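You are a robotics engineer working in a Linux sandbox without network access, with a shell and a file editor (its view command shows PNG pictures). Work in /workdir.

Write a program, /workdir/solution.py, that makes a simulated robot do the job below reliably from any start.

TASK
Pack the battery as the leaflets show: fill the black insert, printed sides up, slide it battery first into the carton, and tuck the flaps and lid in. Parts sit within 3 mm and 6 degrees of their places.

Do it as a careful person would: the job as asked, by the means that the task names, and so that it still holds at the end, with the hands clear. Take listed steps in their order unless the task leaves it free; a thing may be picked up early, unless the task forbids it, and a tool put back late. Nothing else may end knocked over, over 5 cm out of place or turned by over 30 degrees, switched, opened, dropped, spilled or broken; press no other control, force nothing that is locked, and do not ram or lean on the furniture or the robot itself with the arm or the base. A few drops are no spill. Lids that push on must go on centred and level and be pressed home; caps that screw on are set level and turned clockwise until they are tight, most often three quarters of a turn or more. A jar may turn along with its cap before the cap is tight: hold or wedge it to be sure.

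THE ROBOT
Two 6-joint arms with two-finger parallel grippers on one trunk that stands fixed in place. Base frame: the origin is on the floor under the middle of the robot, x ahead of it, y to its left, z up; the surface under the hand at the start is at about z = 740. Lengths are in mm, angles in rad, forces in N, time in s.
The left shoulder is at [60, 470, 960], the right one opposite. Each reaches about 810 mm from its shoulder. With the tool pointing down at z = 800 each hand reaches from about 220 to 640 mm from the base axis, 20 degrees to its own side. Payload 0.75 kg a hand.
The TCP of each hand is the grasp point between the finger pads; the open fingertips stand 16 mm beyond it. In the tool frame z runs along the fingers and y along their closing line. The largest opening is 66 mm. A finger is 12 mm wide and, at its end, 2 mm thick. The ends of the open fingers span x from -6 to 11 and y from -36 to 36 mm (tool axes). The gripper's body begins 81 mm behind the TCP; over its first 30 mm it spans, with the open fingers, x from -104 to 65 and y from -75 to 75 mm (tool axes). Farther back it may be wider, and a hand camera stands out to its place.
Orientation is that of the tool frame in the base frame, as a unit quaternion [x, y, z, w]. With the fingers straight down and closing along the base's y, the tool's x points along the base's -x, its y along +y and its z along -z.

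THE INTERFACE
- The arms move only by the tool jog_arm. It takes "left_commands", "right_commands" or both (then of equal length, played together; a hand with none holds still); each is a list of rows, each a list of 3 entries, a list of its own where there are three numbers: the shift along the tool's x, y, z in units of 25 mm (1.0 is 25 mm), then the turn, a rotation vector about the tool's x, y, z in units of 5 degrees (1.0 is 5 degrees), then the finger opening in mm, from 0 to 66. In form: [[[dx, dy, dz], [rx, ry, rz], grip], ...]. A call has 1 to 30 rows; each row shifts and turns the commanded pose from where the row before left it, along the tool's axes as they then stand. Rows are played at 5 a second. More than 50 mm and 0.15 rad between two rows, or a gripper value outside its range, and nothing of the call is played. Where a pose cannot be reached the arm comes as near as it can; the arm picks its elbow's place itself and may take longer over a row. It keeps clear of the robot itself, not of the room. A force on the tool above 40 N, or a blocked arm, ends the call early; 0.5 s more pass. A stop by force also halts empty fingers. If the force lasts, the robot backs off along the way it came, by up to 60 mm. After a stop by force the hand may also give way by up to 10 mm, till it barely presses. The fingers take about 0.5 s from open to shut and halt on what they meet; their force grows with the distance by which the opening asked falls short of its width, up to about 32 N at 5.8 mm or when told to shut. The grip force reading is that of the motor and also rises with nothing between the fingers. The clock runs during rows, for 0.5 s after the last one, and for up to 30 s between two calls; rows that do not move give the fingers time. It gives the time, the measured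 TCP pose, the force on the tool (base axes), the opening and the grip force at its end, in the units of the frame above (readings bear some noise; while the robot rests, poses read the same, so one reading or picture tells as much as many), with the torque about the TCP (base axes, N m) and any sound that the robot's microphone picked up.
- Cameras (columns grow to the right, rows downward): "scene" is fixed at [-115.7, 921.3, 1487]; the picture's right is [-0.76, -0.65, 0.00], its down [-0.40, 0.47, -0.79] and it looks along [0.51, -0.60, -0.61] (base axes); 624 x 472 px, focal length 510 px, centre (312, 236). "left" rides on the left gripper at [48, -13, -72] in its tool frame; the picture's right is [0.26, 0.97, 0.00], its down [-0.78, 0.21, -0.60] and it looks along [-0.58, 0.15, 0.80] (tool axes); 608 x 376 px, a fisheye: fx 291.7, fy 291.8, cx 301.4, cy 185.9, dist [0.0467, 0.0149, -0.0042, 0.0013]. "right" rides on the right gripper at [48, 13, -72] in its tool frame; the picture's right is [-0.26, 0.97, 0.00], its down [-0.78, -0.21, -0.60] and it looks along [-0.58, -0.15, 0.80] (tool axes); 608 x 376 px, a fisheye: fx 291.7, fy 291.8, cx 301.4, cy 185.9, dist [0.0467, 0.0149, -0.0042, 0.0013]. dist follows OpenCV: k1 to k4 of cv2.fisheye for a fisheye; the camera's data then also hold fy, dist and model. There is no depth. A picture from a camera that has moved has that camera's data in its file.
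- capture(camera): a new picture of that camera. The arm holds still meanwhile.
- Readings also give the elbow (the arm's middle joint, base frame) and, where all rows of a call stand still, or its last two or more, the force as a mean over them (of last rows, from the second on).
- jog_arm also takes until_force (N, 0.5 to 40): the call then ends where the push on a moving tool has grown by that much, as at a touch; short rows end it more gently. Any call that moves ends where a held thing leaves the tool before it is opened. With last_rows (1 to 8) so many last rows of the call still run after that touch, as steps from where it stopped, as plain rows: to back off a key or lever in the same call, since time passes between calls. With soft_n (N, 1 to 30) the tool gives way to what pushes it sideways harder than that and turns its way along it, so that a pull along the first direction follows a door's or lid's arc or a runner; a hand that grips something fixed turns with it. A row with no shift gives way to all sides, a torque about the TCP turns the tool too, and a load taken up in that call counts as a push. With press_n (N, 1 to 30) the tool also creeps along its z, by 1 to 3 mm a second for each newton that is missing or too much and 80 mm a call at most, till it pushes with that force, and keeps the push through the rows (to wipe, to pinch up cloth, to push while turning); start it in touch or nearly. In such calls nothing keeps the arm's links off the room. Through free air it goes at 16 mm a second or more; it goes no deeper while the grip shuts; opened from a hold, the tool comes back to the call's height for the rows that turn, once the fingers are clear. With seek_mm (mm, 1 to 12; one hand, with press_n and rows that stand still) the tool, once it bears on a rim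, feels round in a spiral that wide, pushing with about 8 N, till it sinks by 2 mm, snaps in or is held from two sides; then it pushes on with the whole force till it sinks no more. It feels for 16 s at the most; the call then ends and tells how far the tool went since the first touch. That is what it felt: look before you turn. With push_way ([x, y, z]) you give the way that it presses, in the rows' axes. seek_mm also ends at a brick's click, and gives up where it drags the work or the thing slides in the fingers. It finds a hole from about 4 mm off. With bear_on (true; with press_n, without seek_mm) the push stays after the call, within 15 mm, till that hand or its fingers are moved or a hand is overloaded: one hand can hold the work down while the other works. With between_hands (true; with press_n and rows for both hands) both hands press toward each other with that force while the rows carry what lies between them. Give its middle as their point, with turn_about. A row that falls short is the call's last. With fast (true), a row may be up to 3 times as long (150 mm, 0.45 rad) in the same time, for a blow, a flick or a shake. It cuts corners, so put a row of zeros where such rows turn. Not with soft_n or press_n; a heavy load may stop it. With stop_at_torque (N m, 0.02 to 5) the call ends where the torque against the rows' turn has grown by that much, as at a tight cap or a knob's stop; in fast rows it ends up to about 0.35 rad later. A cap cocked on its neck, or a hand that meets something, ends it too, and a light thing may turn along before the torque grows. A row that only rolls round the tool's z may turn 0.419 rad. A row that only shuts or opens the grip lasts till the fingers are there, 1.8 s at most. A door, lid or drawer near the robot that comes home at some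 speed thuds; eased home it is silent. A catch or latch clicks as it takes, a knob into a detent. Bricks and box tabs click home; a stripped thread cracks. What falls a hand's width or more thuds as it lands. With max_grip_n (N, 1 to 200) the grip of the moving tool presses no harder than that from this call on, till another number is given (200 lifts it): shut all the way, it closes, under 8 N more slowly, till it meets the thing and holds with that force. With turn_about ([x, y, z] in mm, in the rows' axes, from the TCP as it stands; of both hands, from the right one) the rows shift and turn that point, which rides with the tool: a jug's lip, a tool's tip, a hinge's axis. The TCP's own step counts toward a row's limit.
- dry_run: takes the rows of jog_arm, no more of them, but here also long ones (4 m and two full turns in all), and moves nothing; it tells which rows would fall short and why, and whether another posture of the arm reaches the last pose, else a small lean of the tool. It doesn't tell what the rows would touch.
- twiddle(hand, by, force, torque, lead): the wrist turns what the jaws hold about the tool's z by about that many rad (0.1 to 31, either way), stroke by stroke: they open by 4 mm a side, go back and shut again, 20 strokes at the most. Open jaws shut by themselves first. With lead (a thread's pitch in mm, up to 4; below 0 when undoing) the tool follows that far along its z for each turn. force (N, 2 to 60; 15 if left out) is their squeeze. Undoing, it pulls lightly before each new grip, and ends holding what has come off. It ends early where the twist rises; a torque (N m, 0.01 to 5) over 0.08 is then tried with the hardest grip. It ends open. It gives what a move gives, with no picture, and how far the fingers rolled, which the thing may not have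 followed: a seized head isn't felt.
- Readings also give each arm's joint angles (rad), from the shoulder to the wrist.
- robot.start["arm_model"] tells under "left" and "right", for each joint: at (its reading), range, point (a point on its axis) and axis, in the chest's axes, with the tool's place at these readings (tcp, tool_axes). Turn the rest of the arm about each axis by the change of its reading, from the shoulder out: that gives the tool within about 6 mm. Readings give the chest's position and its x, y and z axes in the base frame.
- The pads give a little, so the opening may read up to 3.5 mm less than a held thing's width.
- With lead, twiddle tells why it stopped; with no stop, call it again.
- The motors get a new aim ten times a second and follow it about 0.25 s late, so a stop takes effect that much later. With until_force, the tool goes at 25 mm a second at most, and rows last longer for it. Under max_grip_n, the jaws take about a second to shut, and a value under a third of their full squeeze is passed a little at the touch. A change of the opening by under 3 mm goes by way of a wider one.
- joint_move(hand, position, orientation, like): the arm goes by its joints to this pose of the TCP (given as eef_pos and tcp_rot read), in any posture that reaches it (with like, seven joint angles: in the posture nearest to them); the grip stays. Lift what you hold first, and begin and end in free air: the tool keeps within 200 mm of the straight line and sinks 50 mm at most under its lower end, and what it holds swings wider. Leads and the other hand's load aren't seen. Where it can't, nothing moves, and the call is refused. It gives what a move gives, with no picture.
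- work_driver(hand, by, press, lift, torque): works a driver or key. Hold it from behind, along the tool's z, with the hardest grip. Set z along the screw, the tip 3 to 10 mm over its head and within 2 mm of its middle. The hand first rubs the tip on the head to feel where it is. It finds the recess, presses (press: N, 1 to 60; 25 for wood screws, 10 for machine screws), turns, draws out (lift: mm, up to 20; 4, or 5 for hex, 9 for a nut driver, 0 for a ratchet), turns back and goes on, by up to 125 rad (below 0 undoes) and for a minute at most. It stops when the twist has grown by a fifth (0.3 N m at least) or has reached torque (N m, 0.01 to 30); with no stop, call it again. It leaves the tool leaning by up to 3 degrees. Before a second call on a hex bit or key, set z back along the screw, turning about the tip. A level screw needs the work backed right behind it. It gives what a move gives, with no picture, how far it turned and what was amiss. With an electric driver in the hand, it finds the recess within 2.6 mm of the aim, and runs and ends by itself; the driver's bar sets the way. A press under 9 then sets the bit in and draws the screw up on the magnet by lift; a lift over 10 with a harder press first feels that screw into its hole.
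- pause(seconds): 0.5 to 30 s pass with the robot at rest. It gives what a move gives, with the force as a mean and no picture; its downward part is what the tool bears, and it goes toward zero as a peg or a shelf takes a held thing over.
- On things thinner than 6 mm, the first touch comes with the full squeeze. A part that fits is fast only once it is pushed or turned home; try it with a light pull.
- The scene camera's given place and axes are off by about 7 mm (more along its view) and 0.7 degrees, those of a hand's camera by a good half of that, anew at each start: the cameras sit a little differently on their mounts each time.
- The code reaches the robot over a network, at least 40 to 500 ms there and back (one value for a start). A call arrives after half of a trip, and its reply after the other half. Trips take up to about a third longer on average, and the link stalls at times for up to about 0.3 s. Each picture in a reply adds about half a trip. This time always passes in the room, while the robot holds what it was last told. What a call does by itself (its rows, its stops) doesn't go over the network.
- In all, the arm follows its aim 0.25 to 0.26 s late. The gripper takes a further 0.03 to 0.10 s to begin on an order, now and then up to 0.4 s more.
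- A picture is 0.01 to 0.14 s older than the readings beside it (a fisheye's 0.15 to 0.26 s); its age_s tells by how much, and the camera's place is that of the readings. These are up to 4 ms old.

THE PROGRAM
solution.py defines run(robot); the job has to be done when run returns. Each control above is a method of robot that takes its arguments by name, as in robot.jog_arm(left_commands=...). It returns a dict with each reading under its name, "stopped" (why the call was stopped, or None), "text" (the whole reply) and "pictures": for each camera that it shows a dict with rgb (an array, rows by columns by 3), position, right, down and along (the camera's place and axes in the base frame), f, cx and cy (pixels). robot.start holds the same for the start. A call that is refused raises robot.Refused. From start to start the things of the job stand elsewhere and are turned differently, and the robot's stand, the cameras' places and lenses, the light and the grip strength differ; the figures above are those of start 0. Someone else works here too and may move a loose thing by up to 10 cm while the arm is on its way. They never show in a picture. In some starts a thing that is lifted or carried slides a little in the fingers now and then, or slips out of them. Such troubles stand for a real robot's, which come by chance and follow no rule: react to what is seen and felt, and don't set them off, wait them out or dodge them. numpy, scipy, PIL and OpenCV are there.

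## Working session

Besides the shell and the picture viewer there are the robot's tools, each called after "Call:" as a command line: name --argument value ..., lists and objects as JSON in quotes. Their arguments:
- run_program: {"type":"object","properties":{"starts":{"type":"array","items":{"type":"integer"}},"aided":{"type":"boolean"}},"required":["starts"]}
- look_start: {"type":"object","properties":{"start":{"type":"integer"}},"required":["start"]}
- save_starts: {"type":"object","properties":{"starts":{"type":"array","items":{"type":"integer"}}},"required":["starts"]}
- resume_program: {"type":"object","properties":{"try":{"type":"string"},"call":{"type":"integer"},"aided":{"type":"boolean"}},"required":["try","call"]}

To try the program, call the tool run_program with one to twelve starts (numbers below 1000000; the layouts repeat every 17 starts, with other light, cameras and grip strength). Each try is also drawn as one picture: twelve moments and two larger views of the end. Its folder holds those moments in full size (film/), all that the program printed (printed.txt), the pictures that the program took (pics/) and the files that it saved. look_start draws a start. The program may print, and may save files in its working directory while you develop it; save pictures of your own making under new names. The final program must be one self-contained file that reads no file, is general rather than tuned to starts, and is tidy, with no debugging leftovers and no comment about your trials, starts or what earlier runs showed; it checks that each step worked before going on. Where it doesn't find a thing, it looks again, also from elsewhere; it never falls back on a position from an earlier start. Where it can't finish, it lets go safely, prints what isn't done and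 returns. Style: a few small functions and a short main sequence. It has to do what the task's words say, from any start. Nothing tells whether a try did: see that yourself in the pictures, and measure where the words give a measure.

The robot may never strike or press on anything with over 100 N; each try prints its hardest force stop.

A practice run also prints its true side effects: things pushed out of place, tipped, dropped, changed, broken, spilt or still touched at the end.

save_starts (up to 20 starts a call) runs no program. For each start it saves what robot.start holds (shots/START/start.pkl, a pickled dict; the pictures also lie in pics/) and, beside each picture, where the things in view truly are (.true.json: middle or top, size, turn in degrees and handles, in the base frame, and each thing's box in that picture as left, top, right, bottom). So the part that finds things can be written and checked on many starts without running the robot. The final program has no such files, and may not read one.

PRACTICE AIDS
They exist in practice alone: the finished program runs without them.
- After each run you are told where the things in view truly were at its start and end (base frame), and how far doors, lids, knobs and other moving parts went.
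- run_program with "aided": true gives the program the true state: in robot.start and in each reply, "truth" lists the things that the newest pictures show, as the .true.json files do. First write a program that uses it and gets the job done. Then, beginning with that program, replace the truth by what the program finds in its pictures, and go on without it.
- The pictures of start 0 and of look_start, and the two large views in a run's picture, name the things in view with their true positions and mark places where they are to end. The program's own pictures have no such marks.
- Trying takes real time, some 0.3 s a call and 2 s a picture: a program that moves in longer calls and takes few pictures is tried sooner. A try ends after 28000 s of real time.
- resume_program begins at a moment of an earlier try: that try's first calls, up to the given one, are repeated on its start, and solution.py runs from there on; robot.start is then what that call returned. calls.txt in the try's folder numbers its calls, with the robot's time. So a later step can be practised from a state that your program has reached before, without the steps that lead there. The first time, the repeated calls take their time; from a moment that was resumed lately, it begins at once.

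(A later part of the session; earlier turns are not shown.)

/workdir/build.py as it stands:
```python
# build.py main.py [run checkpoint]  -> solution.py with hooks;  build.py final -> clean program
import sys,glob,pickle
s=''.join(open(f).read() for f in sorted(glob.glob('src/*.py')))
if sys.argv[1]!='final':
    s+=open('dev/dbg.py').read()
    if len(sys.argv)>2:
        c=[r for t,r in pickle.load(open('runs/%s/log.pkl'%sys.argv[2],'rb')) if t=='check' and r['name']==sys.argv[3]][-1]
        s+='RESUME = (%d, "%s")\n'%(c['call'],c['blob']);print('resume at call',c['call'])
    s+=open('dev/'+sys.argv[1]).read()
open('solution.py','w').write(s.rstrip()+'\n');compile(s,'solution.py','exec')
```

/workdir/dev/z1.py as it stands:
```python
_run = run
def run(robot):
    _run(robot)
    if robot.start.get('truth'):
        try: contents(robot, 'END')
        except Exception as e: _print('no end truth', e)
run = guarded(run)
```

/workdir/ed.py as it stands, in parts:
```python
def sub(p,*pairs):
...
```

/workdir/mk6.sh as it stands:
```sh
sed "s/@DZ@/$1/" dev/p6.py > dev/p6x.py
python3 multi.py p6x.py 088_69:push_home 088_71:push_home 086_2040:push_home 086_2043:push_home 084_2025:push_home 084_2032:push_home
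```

Call:
resume_program --try "097_start86" --call 226 --aided true

```text
start 86: the program ran to its end; ended at 557 s after 54 calls; force stops 0; side effects: none; picture: runs/108_start86/film.png
truly, at the start (base frame, mm): pocket insert middle [335.0, 31.0, 747.0], turned -99.0 degrees; replacement battery middle [479.0, 58.0, 762.0], turned -88.0 degrees; warranty booklet middle [487.0, -132.0, 761.0], turned -88.0 degrees; adhesive strip pack middle [453.0, -43.0, 761.0], turned -88.0 degrees; adhesive strip pack middle [513.0, -41.0, 761.0], turned -88.0 degrees; open battery carton middle [370.0, 340.0, 780.0], turned 180.0 degrees; tuck tongue middle [370.0, 216.0, 768.0], turned to 80.0 degrees (shut -20.0, open 90.0); carton lid middle [370.0, 231.0, 769.0], turned to 100.0 degrees (shut 0.0, open 175.0); dust flap middle [426.0, 232.0, 781.0], turned to 105.0 degrees (shut 0.0, open 150.0); white cell nest middle [525.0, -438.0, 746.0], turned -90.0 degrees; leaflet middle [675.0, -81.0, 873.0], turned -88.0 degrees; parts rest middle [483.0, -32.0, 750.0], turned -88.0 degrees; blue cell nest middle [525.0, -523.0, 746.0], turned -90.0 degrees; slim sample battery middle [675.0, -447.0, 762.0], turned 0.0 degrees; short sample battery middle [675.0, -525.0, 762.0], turned 0.0 degrees; yellow cell nest middle [525.0, -608.0, 746.0], turned -90.0 degrees
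truly, at the end (base frame, mm): pocket insert middle [370.0, 338.0, 779.0], turned -91.0 degrees; open battery carton middle [369.0, 340.0, 780.0], turned 180.0 degrees; tuck tongue middle [369.0, 217.0, 768.0], turned to 80.1 degrees (shut -20.0, open 90.0); carton lid middle [369.0, 231.0, 769.0], turned to 100.4 degrees (shut 0.0, open 175.0); dust flap middle [425.0, 232.0, 781.0], turned to 105.0 degrees (shut 0.0, open 150.0); dust flap middle [313.0, 232.0, 781.0], turned to 105.0 degrees (shut 0.0, open 150.0); parts rest middle [483.0, -32.0, 750.0], turned -88.0 degrees; white cell nest middle [525.0, -438.0, 746.0], turned -90.0 degrees; blue cell nest middle [525.0, -523.0, 746.0], turned -90.0 degrees; yellow cell nest middle [525.0, -608.0, 746.0], turned -90.0 degrees; leaflet middle [736.0, 385.0, 873.0], turned -91.0 degrees; leaflet middle [675.0, -81.0, 873.0], turned -88.0 degrees; slim sample battery middle [675.0, -447.0, 762.0], turned 0.0 degrees; short sample battery middle [675.0, -525.0, 762.0], turned 0.0 degrees; cell rest middle [675.0, -525.0, 750.0], turned -90.0 degrees
truly, parts that move: tuck tongue turns from -20 (shut) to 90 (open) degrees: 80 at the start, 80 to 80.1 on the way, 80.1 at the end; carton lid turns from 0 (shut) to 175 (open) degrees: 100 at the start, 100 to 100.4 on the way, 100.4 at the end; dust flap turns from 0 (shut) to 150 (open) degrees: 105 at the start, 105 to 105 on the way, 105 at the end; dust flap turns from 0 (shut) to 150 (open) degrees: 105 at the start, 105 to 105 on the way, 105 at the end; dust flap turns from 0 (shut) to 150 (open) degrees: 105 at the start, 105 to 105 on the way, 105 at the end; dust flap turns from 0 (shut) to 150 (open) degrees: 105 at the start, 105 to 105 on the way, 105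 at the end; dust flap turns from 0 (shut) to 150 (open) degrees: 105 at the start, 105 to 105 on the way, 105 at the end; dust flap turns from 0 (shut) to 150 (open) degrees: 105 at the start, 105 to 105 on the way, 105 at the end
tip [-1.7 -4.3 13.2] F [-3.5, 2.8, 0.0] insert [371.0, 331.0, 778.0] y-91.0 t0 z[772.0, 785.0] carton [370.0, 340.0, 780.0] y180.0 t0 z[770.0, 790.0]
tip [-1.2  1.2 13.7] F [-1.4, -1.1, -2.5] insert [370.0, 338.0, 780.0] y-91.0 t1 z[772.0, 788.0] carton [369.0, 340.0, 782.0] y180.0 t1 z[770.0, 793.0]
tip [ 0.7  1.2 15. ] F [4.9, -8.0, -1.8] insert [370.0, 338.0, 780.0] y-91.0 t1 z[772.0, 788.0] carton [369.0, 340.0, 782.0] y180.0 t1 z[770.0, 794.0]
tip [-0.   1.1 15.5] F [0.1, -3.4, 0.2] insert [370.0, 338.0, 780.0] y-91.0 t1 z[772.0, 789.0] carton [369.0, 340.0, 782.0] y180.0 t1 z[770.0, 794.0]
tip [-0.   0.7 15.3] F [3.7, -6.0, -0.6] insert [370.0, 338.0, 780.0] y-91.0 t1 z[772.0, 788.0] carton [369.0, 340.0, 782.0] y180.0 t1 z[770.0, 794.0]
tip [-0.   2.1 14.2] F [-1.6, -0.3, -2.1] insert [370.0, 338.0, 780.0] y-91.0 t1 z[772.0, 789.0] carton [369.0, 340.0, 782.0] y180.0 t1 z[770.0, 794.0]
end insert [370.0, 338.0, 779.0] y-91.0 t0 z[772.0, 785.0] carton [369.0, 340.0, 780.0] y180.0 t0 z[770.0, 790.0]
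```

```bash
cd /workdir && python3 -c "
from ed import sub
sub('src/g_job.py','        if reached > 1.5:\n            return\n','        if reached > 0:\n            return\n')" && sh mk6.sh -3.5 >/dev/null
```

```text
(no output)
```

Call:
resume_program --try "088_start69" --call 226 --aided true

```text
start 69: the program ran to its end; ended at 446 s after 16 calls; force stops 0; side effects: none; picture: runs/109_start69/film.png
truly, at the start (base frame, mm): pocket insert middle [335.0, 31.0, 747.0], turned -99.0 degrees; replacement battery middle [479.0, 58.0, 762.0], turned -88.0 degrees; warranty booklet middle [487.0, -132.0, 761.0], turned -88.0 degrees; adhesive strip pack middle [453.0, -43.0, 761.0], turned -88.0 degrees; adhesive strip pack middle [513.0, -41.0, 761.0], turned -88.0 degrees; open battery carton middle [370.0, 340.0, 780.0], turned 180.0 degrees; tuck tongue middle [370.0, 216.0, 768.0], turned to 80.0 degrees (shut -20.0, open 90.0); carton lid middle [370.0, 231.0, 769.0], turned to 100.0 degrees (shut 0.0, open 175.0); dust flap middle [426.0, 232.0, 781.0], turned to 105.0 degrees (shut 0.0, open 150.0); parts rest middle [483.0, -32.0, 750.0], turned -88.0 degrees; white cell nest middle [525.0, -438.0, 746.0], turned -90.0 degrees; leaflet middle [675.0, -81.0, 873.0], turned -88.0 degrees; blue cell nest middle [525.0, -523.0, 746.0], turned -90.0 degrees; slim sample battery middle [675.0, -447.0, 762.0], turned 0.0 degrees
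truly, at the end (base frame, mm): open battery carton middle [369.0, 340.0, 780.0], turned 180.0 degrees; tuck tongue middle [369.0, 217.0, 765.0], turned to 80.2 degrees (shut -20.0, open 90.0); carton lid middle [369.0, 232.0, 768.0], turned to 108.8 degrees (shut 0.0, open 175.0); dust flap middle [425.0, 232.0, 781.0], turned to 105.0 degrees (shut 0.0, open 150.0); dust flap middle [313.0, 232.0, 781.0], turned to 105.0 degrees (shut 0.0, open 150.0); parts rest middle [483.0, -32.0, 750.0], turned -88.0 degrees; white cell nest middle [525.0, -438.0, 746.0], turned -90.0 degrees; blue cell nest middle [525.0, -523.0, 746.0], turned -90.0 degrees; yellow cell nest middle [525.0, -608.0, 746.0], turned -90.0 degrees; leaflet middle [736.0, 385.0, 873.0], turned -91.0 degrees; leaflet middle [675.0, -81.0, 873.0], turned -88.0 degrees; slim sample battery middle [675.0, -447.0, 762.0], turned 0.0 degrees; short sample battery middle [675.0, -525.0, 762.0], turned 0.0 degrees; cell rest middle [675.0, -525.0, 750.0], turned -90.0 degrees; long sample battery middle [675.0, -603.0, 762.0], turned 0.0 degrees
truly, parts that move: tuck tongue turns from -20 (shut) to 90 (open) degrees: 80 at the start, 80 to 80.2 on the way, 80.2 at the end; carton lid turns from 0 (shut) to 175 (open) degrees: 100 at the start, 100 to 124.6 on the way, 108.8 at the end; dust flap turns from 0 (shut) to 150 (open) degrees: 105 at the start, 105 to 105 on the way, 105 at the end; dust flap turns from 0 (shut) to 150 (open) degrees: 105 at the start, 105 to 105 on the way, 105 at the end; dust flap turns from 0 (shut) to 150 (open) degrees: 105 at the start, 105 to 105 on the way, 105 at the end; dust flap turns from 0 (shut) to 150 (open) degrees: 105 at the start, 105 to 105 on the way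, 105 at the end; dust flap turns from 0 (shut) to 150 (open) degrees: 105 at the start, 105 to 105 on the way, 105 at the end; dust flap turns from 0 (shut) to 150 (open) degrees: 105 at the start, 105 to 105 on the way, 105 at the end
tip [ -2.9 -16.    5.2] F [-0.6, -2.4, -1.7] insert [371.0, 320.0, 778.0] y-90.0 t0 z[772.0, 785.0] carton [370.0, 340.0, 780.0] y180.0 t0 z[770.0, 790.0]
tip [-0.9  4.2  5.8] F [1.1, -3.5, -1.4] insert [371.0, 341.0, 779.0] y-90.0 t0 z[772.0, 786.0] carton [369.0, 340.0, 781.0] y180.0 t0 z[770.0, 791.0]
end carton [369.0, 340.0, 780.0] y180.0 t0 z[770.0, 790.0]
```

Call:
resume_program --try "086_start2043" --call 334 --aided true

```text
start 2043: the program ran to its end; ended at 618 s after 16 calls; force stops 0; side effects: none; picture: runs/110_start2043/film.png
truly, at the start (base frame, mm): pocket insert middle [255.0, 59.0, 747.0], turned -95.0 degrees; replacement battery middle [392.0, 47.0, 762.0], turned -79.0 degrees; warranty booklet middle [430.0, -139.0, 761.0], turned -79.0 degrees; adhesive strip pack middle [383.0, -57.0, 761.0], turned -79.0 degrees; adhesive strip pack middle [441.0, -45.0, 761.0], turned -79.0 degrees; open battery carton middle [320.0, 340.0, 780.0], turned 180.0 degrees; dust flap middle [376.0, 232.0, 781.0], turned to 105.0 degrees (shut 0.0, open 150.0); tuck tongue middle [320.0, 216.0, 768.0], turned to 80.0 degrees (shut -20.0, open 90.0); carton lid middle [320.0, 231.0, 769.0], turned to 100.0 degrees (shut 0.0, open 175.0); parts rest middle [410.0, -41.0, 750.0], turned -79.0 degrees; leaflet middle [655.0, 375.0, 873.0], turned -82.0 degrees
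truly, at the end (base frame, mm): open battery carton middle [320.0, 340.0, 780.0], turned 180.0 degrees; tuck tongue middle [320.0, 217.0, 765.0], turned to 80.0 degrees (shut -20.0, open 90.0); carton lid middle [320.0, 232.0, 768.0], turned to 107.4 degrees (shut 0.0, open 175.0); dust flap middle [264.0, 233.0, 781.0], turned to 105.0 degrees (shut 0.0, open 150.0); dust flap middle [376.0, 232.0, 781.0], turned to 105.0 degrees (shut 0.0, open 150.0); parts rest middle [410.0, -41.0, 750.0], turned -79.0 degrees; white cell nest middle [475.0, -438.0, 746.0], turned -90.0 degrees; blue cell nest middle [475.0, -523.0, 746.0], turned -90.0 degrees; yellow cell nest middle [475.0, -608.0, 746.0], turned -90.0 degrees; leaflet middle [655.0, 375.0, 873.0], turned -82.0 degrees; slim sample battery middle [625.0, -447.0, 762.0], turned 0.0 degrees; short sample battery middle [625.0, -525.0, 762.0], turned 0.0 degrees; cell rest middle [625.0, -525.0, 750.0], turned -90.0 degrees; long sample battery middle [625.0, -603.0, 762.0], turned 0.0 degrees; leaflet middle [672.0, -74.0, 873.0], turned -90.0 degrees
truly, parts that move: dust flap turns from 0 (shut) to 150 (open) degrees: 105 at the start, 105 to 105 on the way, 105 at the end; tuck tongue turns from -20 (shut) to 90 (open) degrees: 80 at the start, 80 to 80 on the way, 80 at the end; carton lid turns from 0 (shut) to 175 (open) degrees: 100 at the start, 100 to 123 on the way, 107.4 at the end; dust flap turns from 0 (shut) to 150 (open) degrees: 105 at the start, 105 to 105 on the way, 105 at the end; dust flap turns from 0 (shut) to 150 (open) degrees: 105 at the start, 105 to 105 on the way, 105 at the end; dust flap turns from 0 (shut) to 150 (open) degrees: 105 at the start, 105 to 105 on the way, 105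 at the end; dust flap turns from 0 (shut) to 150 (open) degrees: 105 at the start, 105 to 105 on the way, 105 at the end; dust flap turns from 0 (shut) to 150 (open) degrees: 105 at the start, 105 to 105 on the way, 105 at the end
tip [-1.1 -4.6  4.3] F [-0.6, 1.5, -1.5] insert [322.0, 332.0, 779.0] y-90.0 t0 z[772.0, 785.0] carton [320.0, 340.0, 780.0] y180.0 t0 z[770.0, 790.0]
tip [0.1 4.5 5.7] F [0.9, -1.8, -0.8] insert [321.0, 341.0, 779.0] y-90.0 t0 z[772.0, 786.0] carton [320.0, 340.0, 781.0] y180.0 t0 z[770.0, 791.0]
end insert [321.0, 341.0, 779.0] y-90.0 t0 z[772.0, 785.0] carton [320.0, 340.0, 780.0] y180.0 t0 z[770.0, 790.0]
```

```bash
cd /workdir && python3 -c "
from ed import sub
sub('src/g_job.py','[-1, 4.5, 4.5, 6]','[-1, 5, 5, 6]')" && cat ver.py && python3 ver.py 097 0 5 && cp v/a.png v/b.png && python3 ver.py 097 5 5; python3 build.py final
```

```text
# ver.py run [first count] -> v/a.png : full insert, flaps, lid of each try
import sys,glob,cv2,numpy as np
runs=sorted(glob.glob('runs/%s_start*'%sys.argv[1]),key=lambda r:int(r.split('start')[1]))
if len(sys.argv)>2: runs=runs[int(sys.argv[2]):][:int(sys.argv[3])]
rows=[]
for r in runs:
    P=sorted(glob.glob(r+'/pics/*.png'),key=lambda p:int(p.split('/')[-1].split('_')[0]))
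    row=[]
    for i,box in ((-15,(100,0,520,260)),(-12,(100,0,520,260)),(-3,(150,40,470,238)),(-1,(150,40,470,238))):
        im=cv2.imread(P[i]);x0,y0,x1,y1=box
        im=cv2.resize(im[y0:y1,x0:x1],(350,217),interpolation=cv2.INTER_CUBIC)
        cv2.putText(im,r.split('start')[1]+' '+P[i].split('/')[-1][:-4],(4,14),0,.45,(0,255,255),1);row.append(im)
    rows.append(np.hstack(row))
cv2.imwrite('v/a.png',np.vstack(rows))
```

View /workdir/v/b.png

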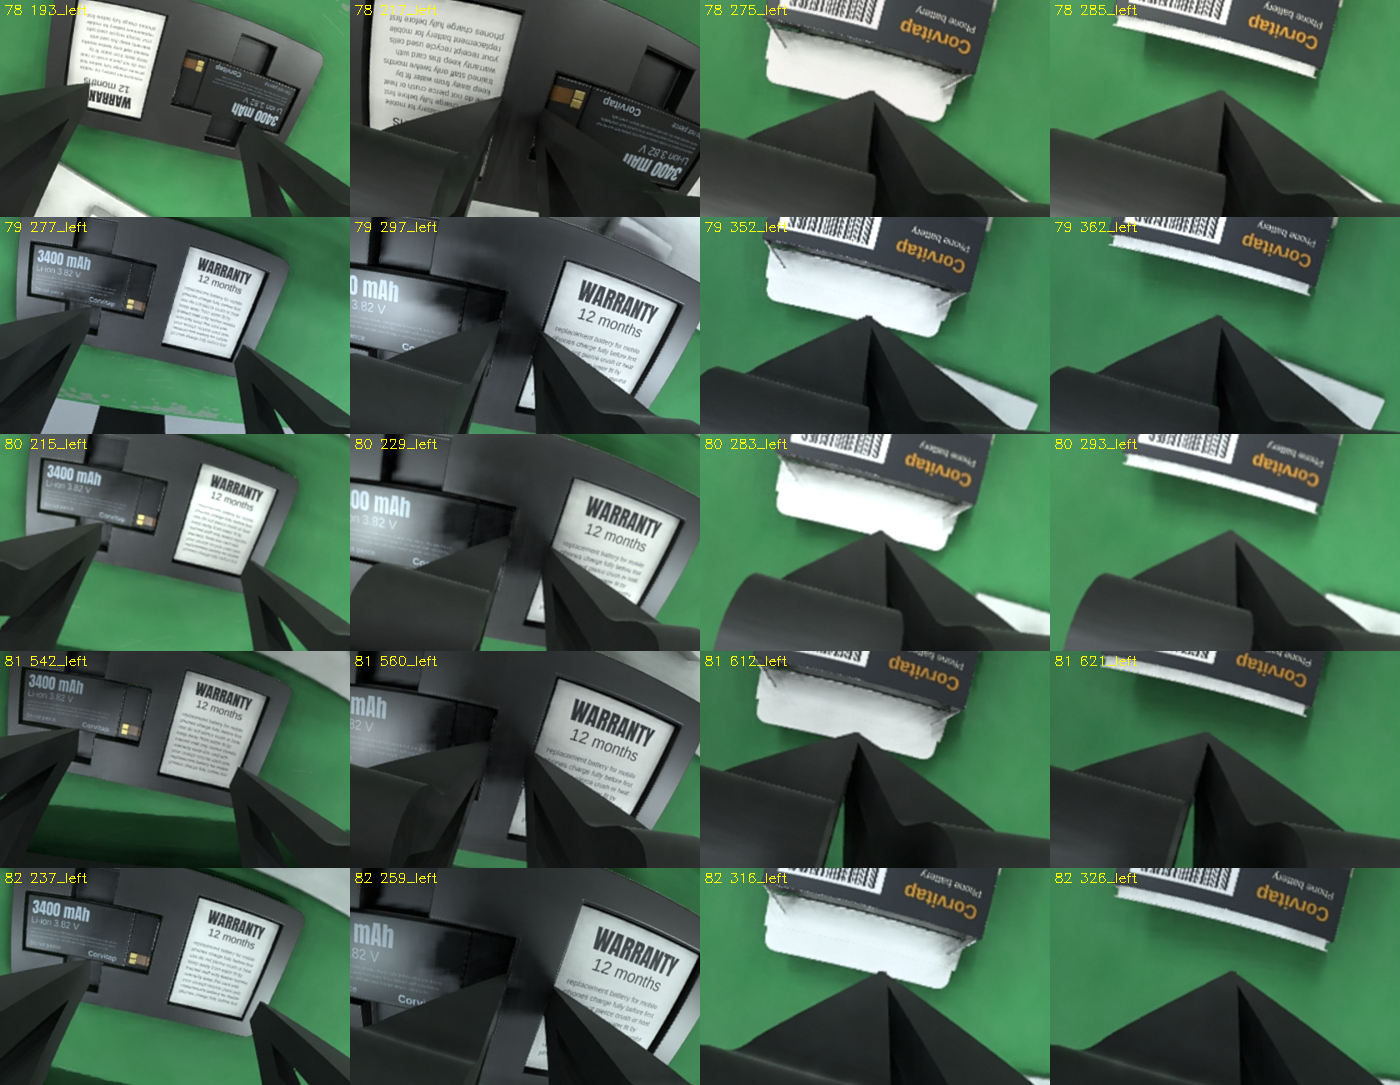

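View /workdir/v/a.png

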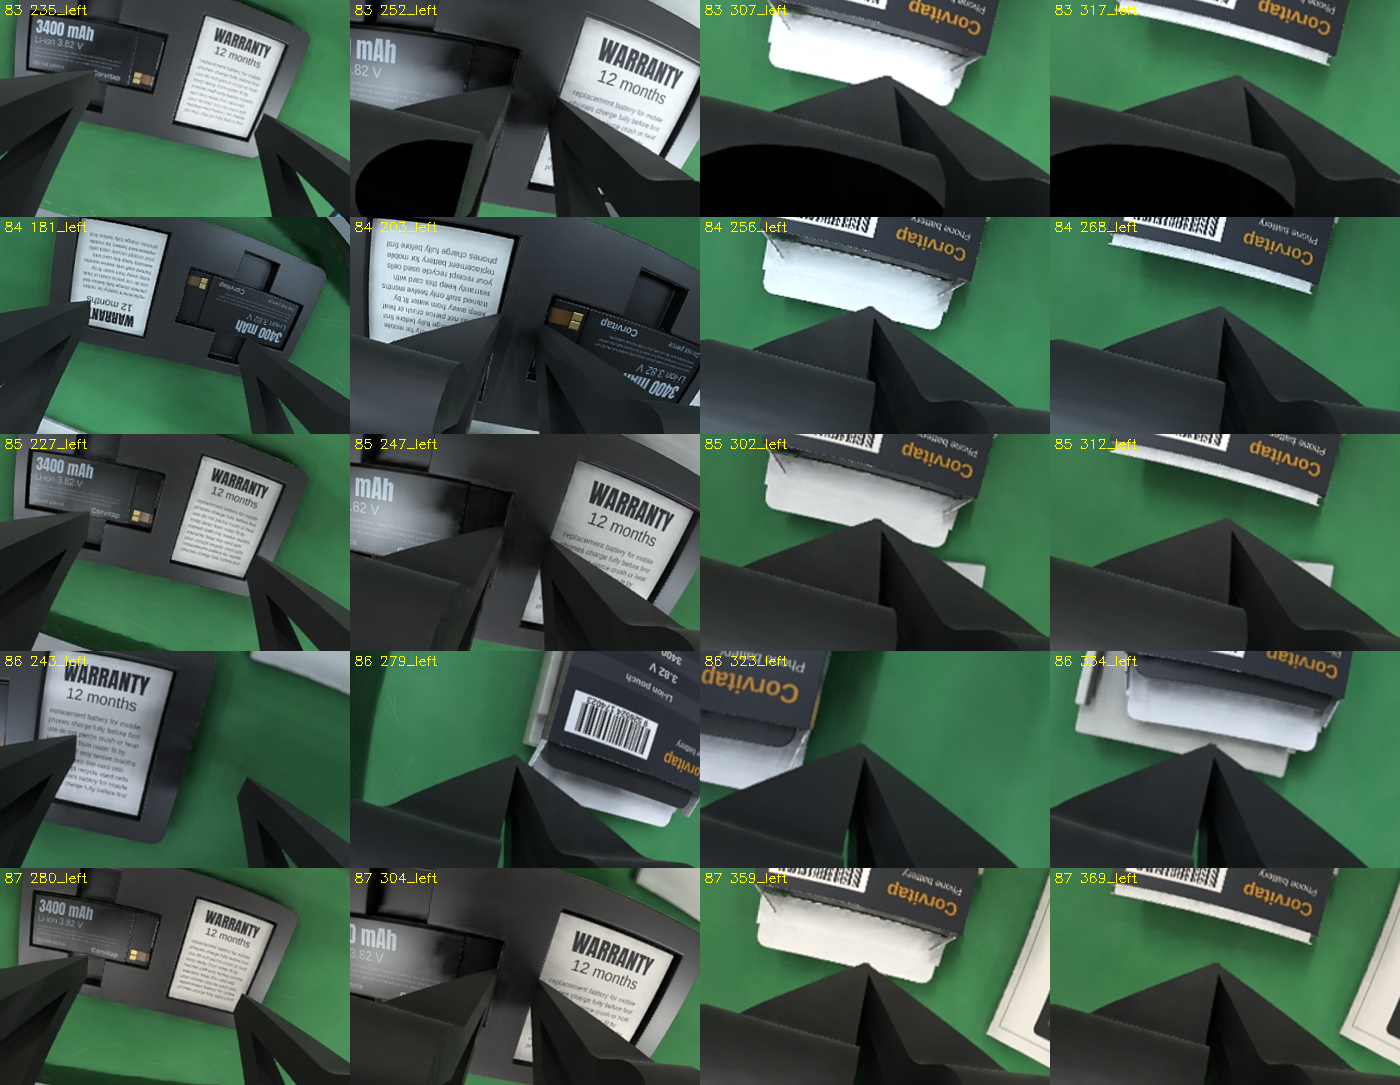

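```bash
cd /workdir && cp solution.py final_pre111.py && python3 build.py z1.py
```

```text
(no output)
```

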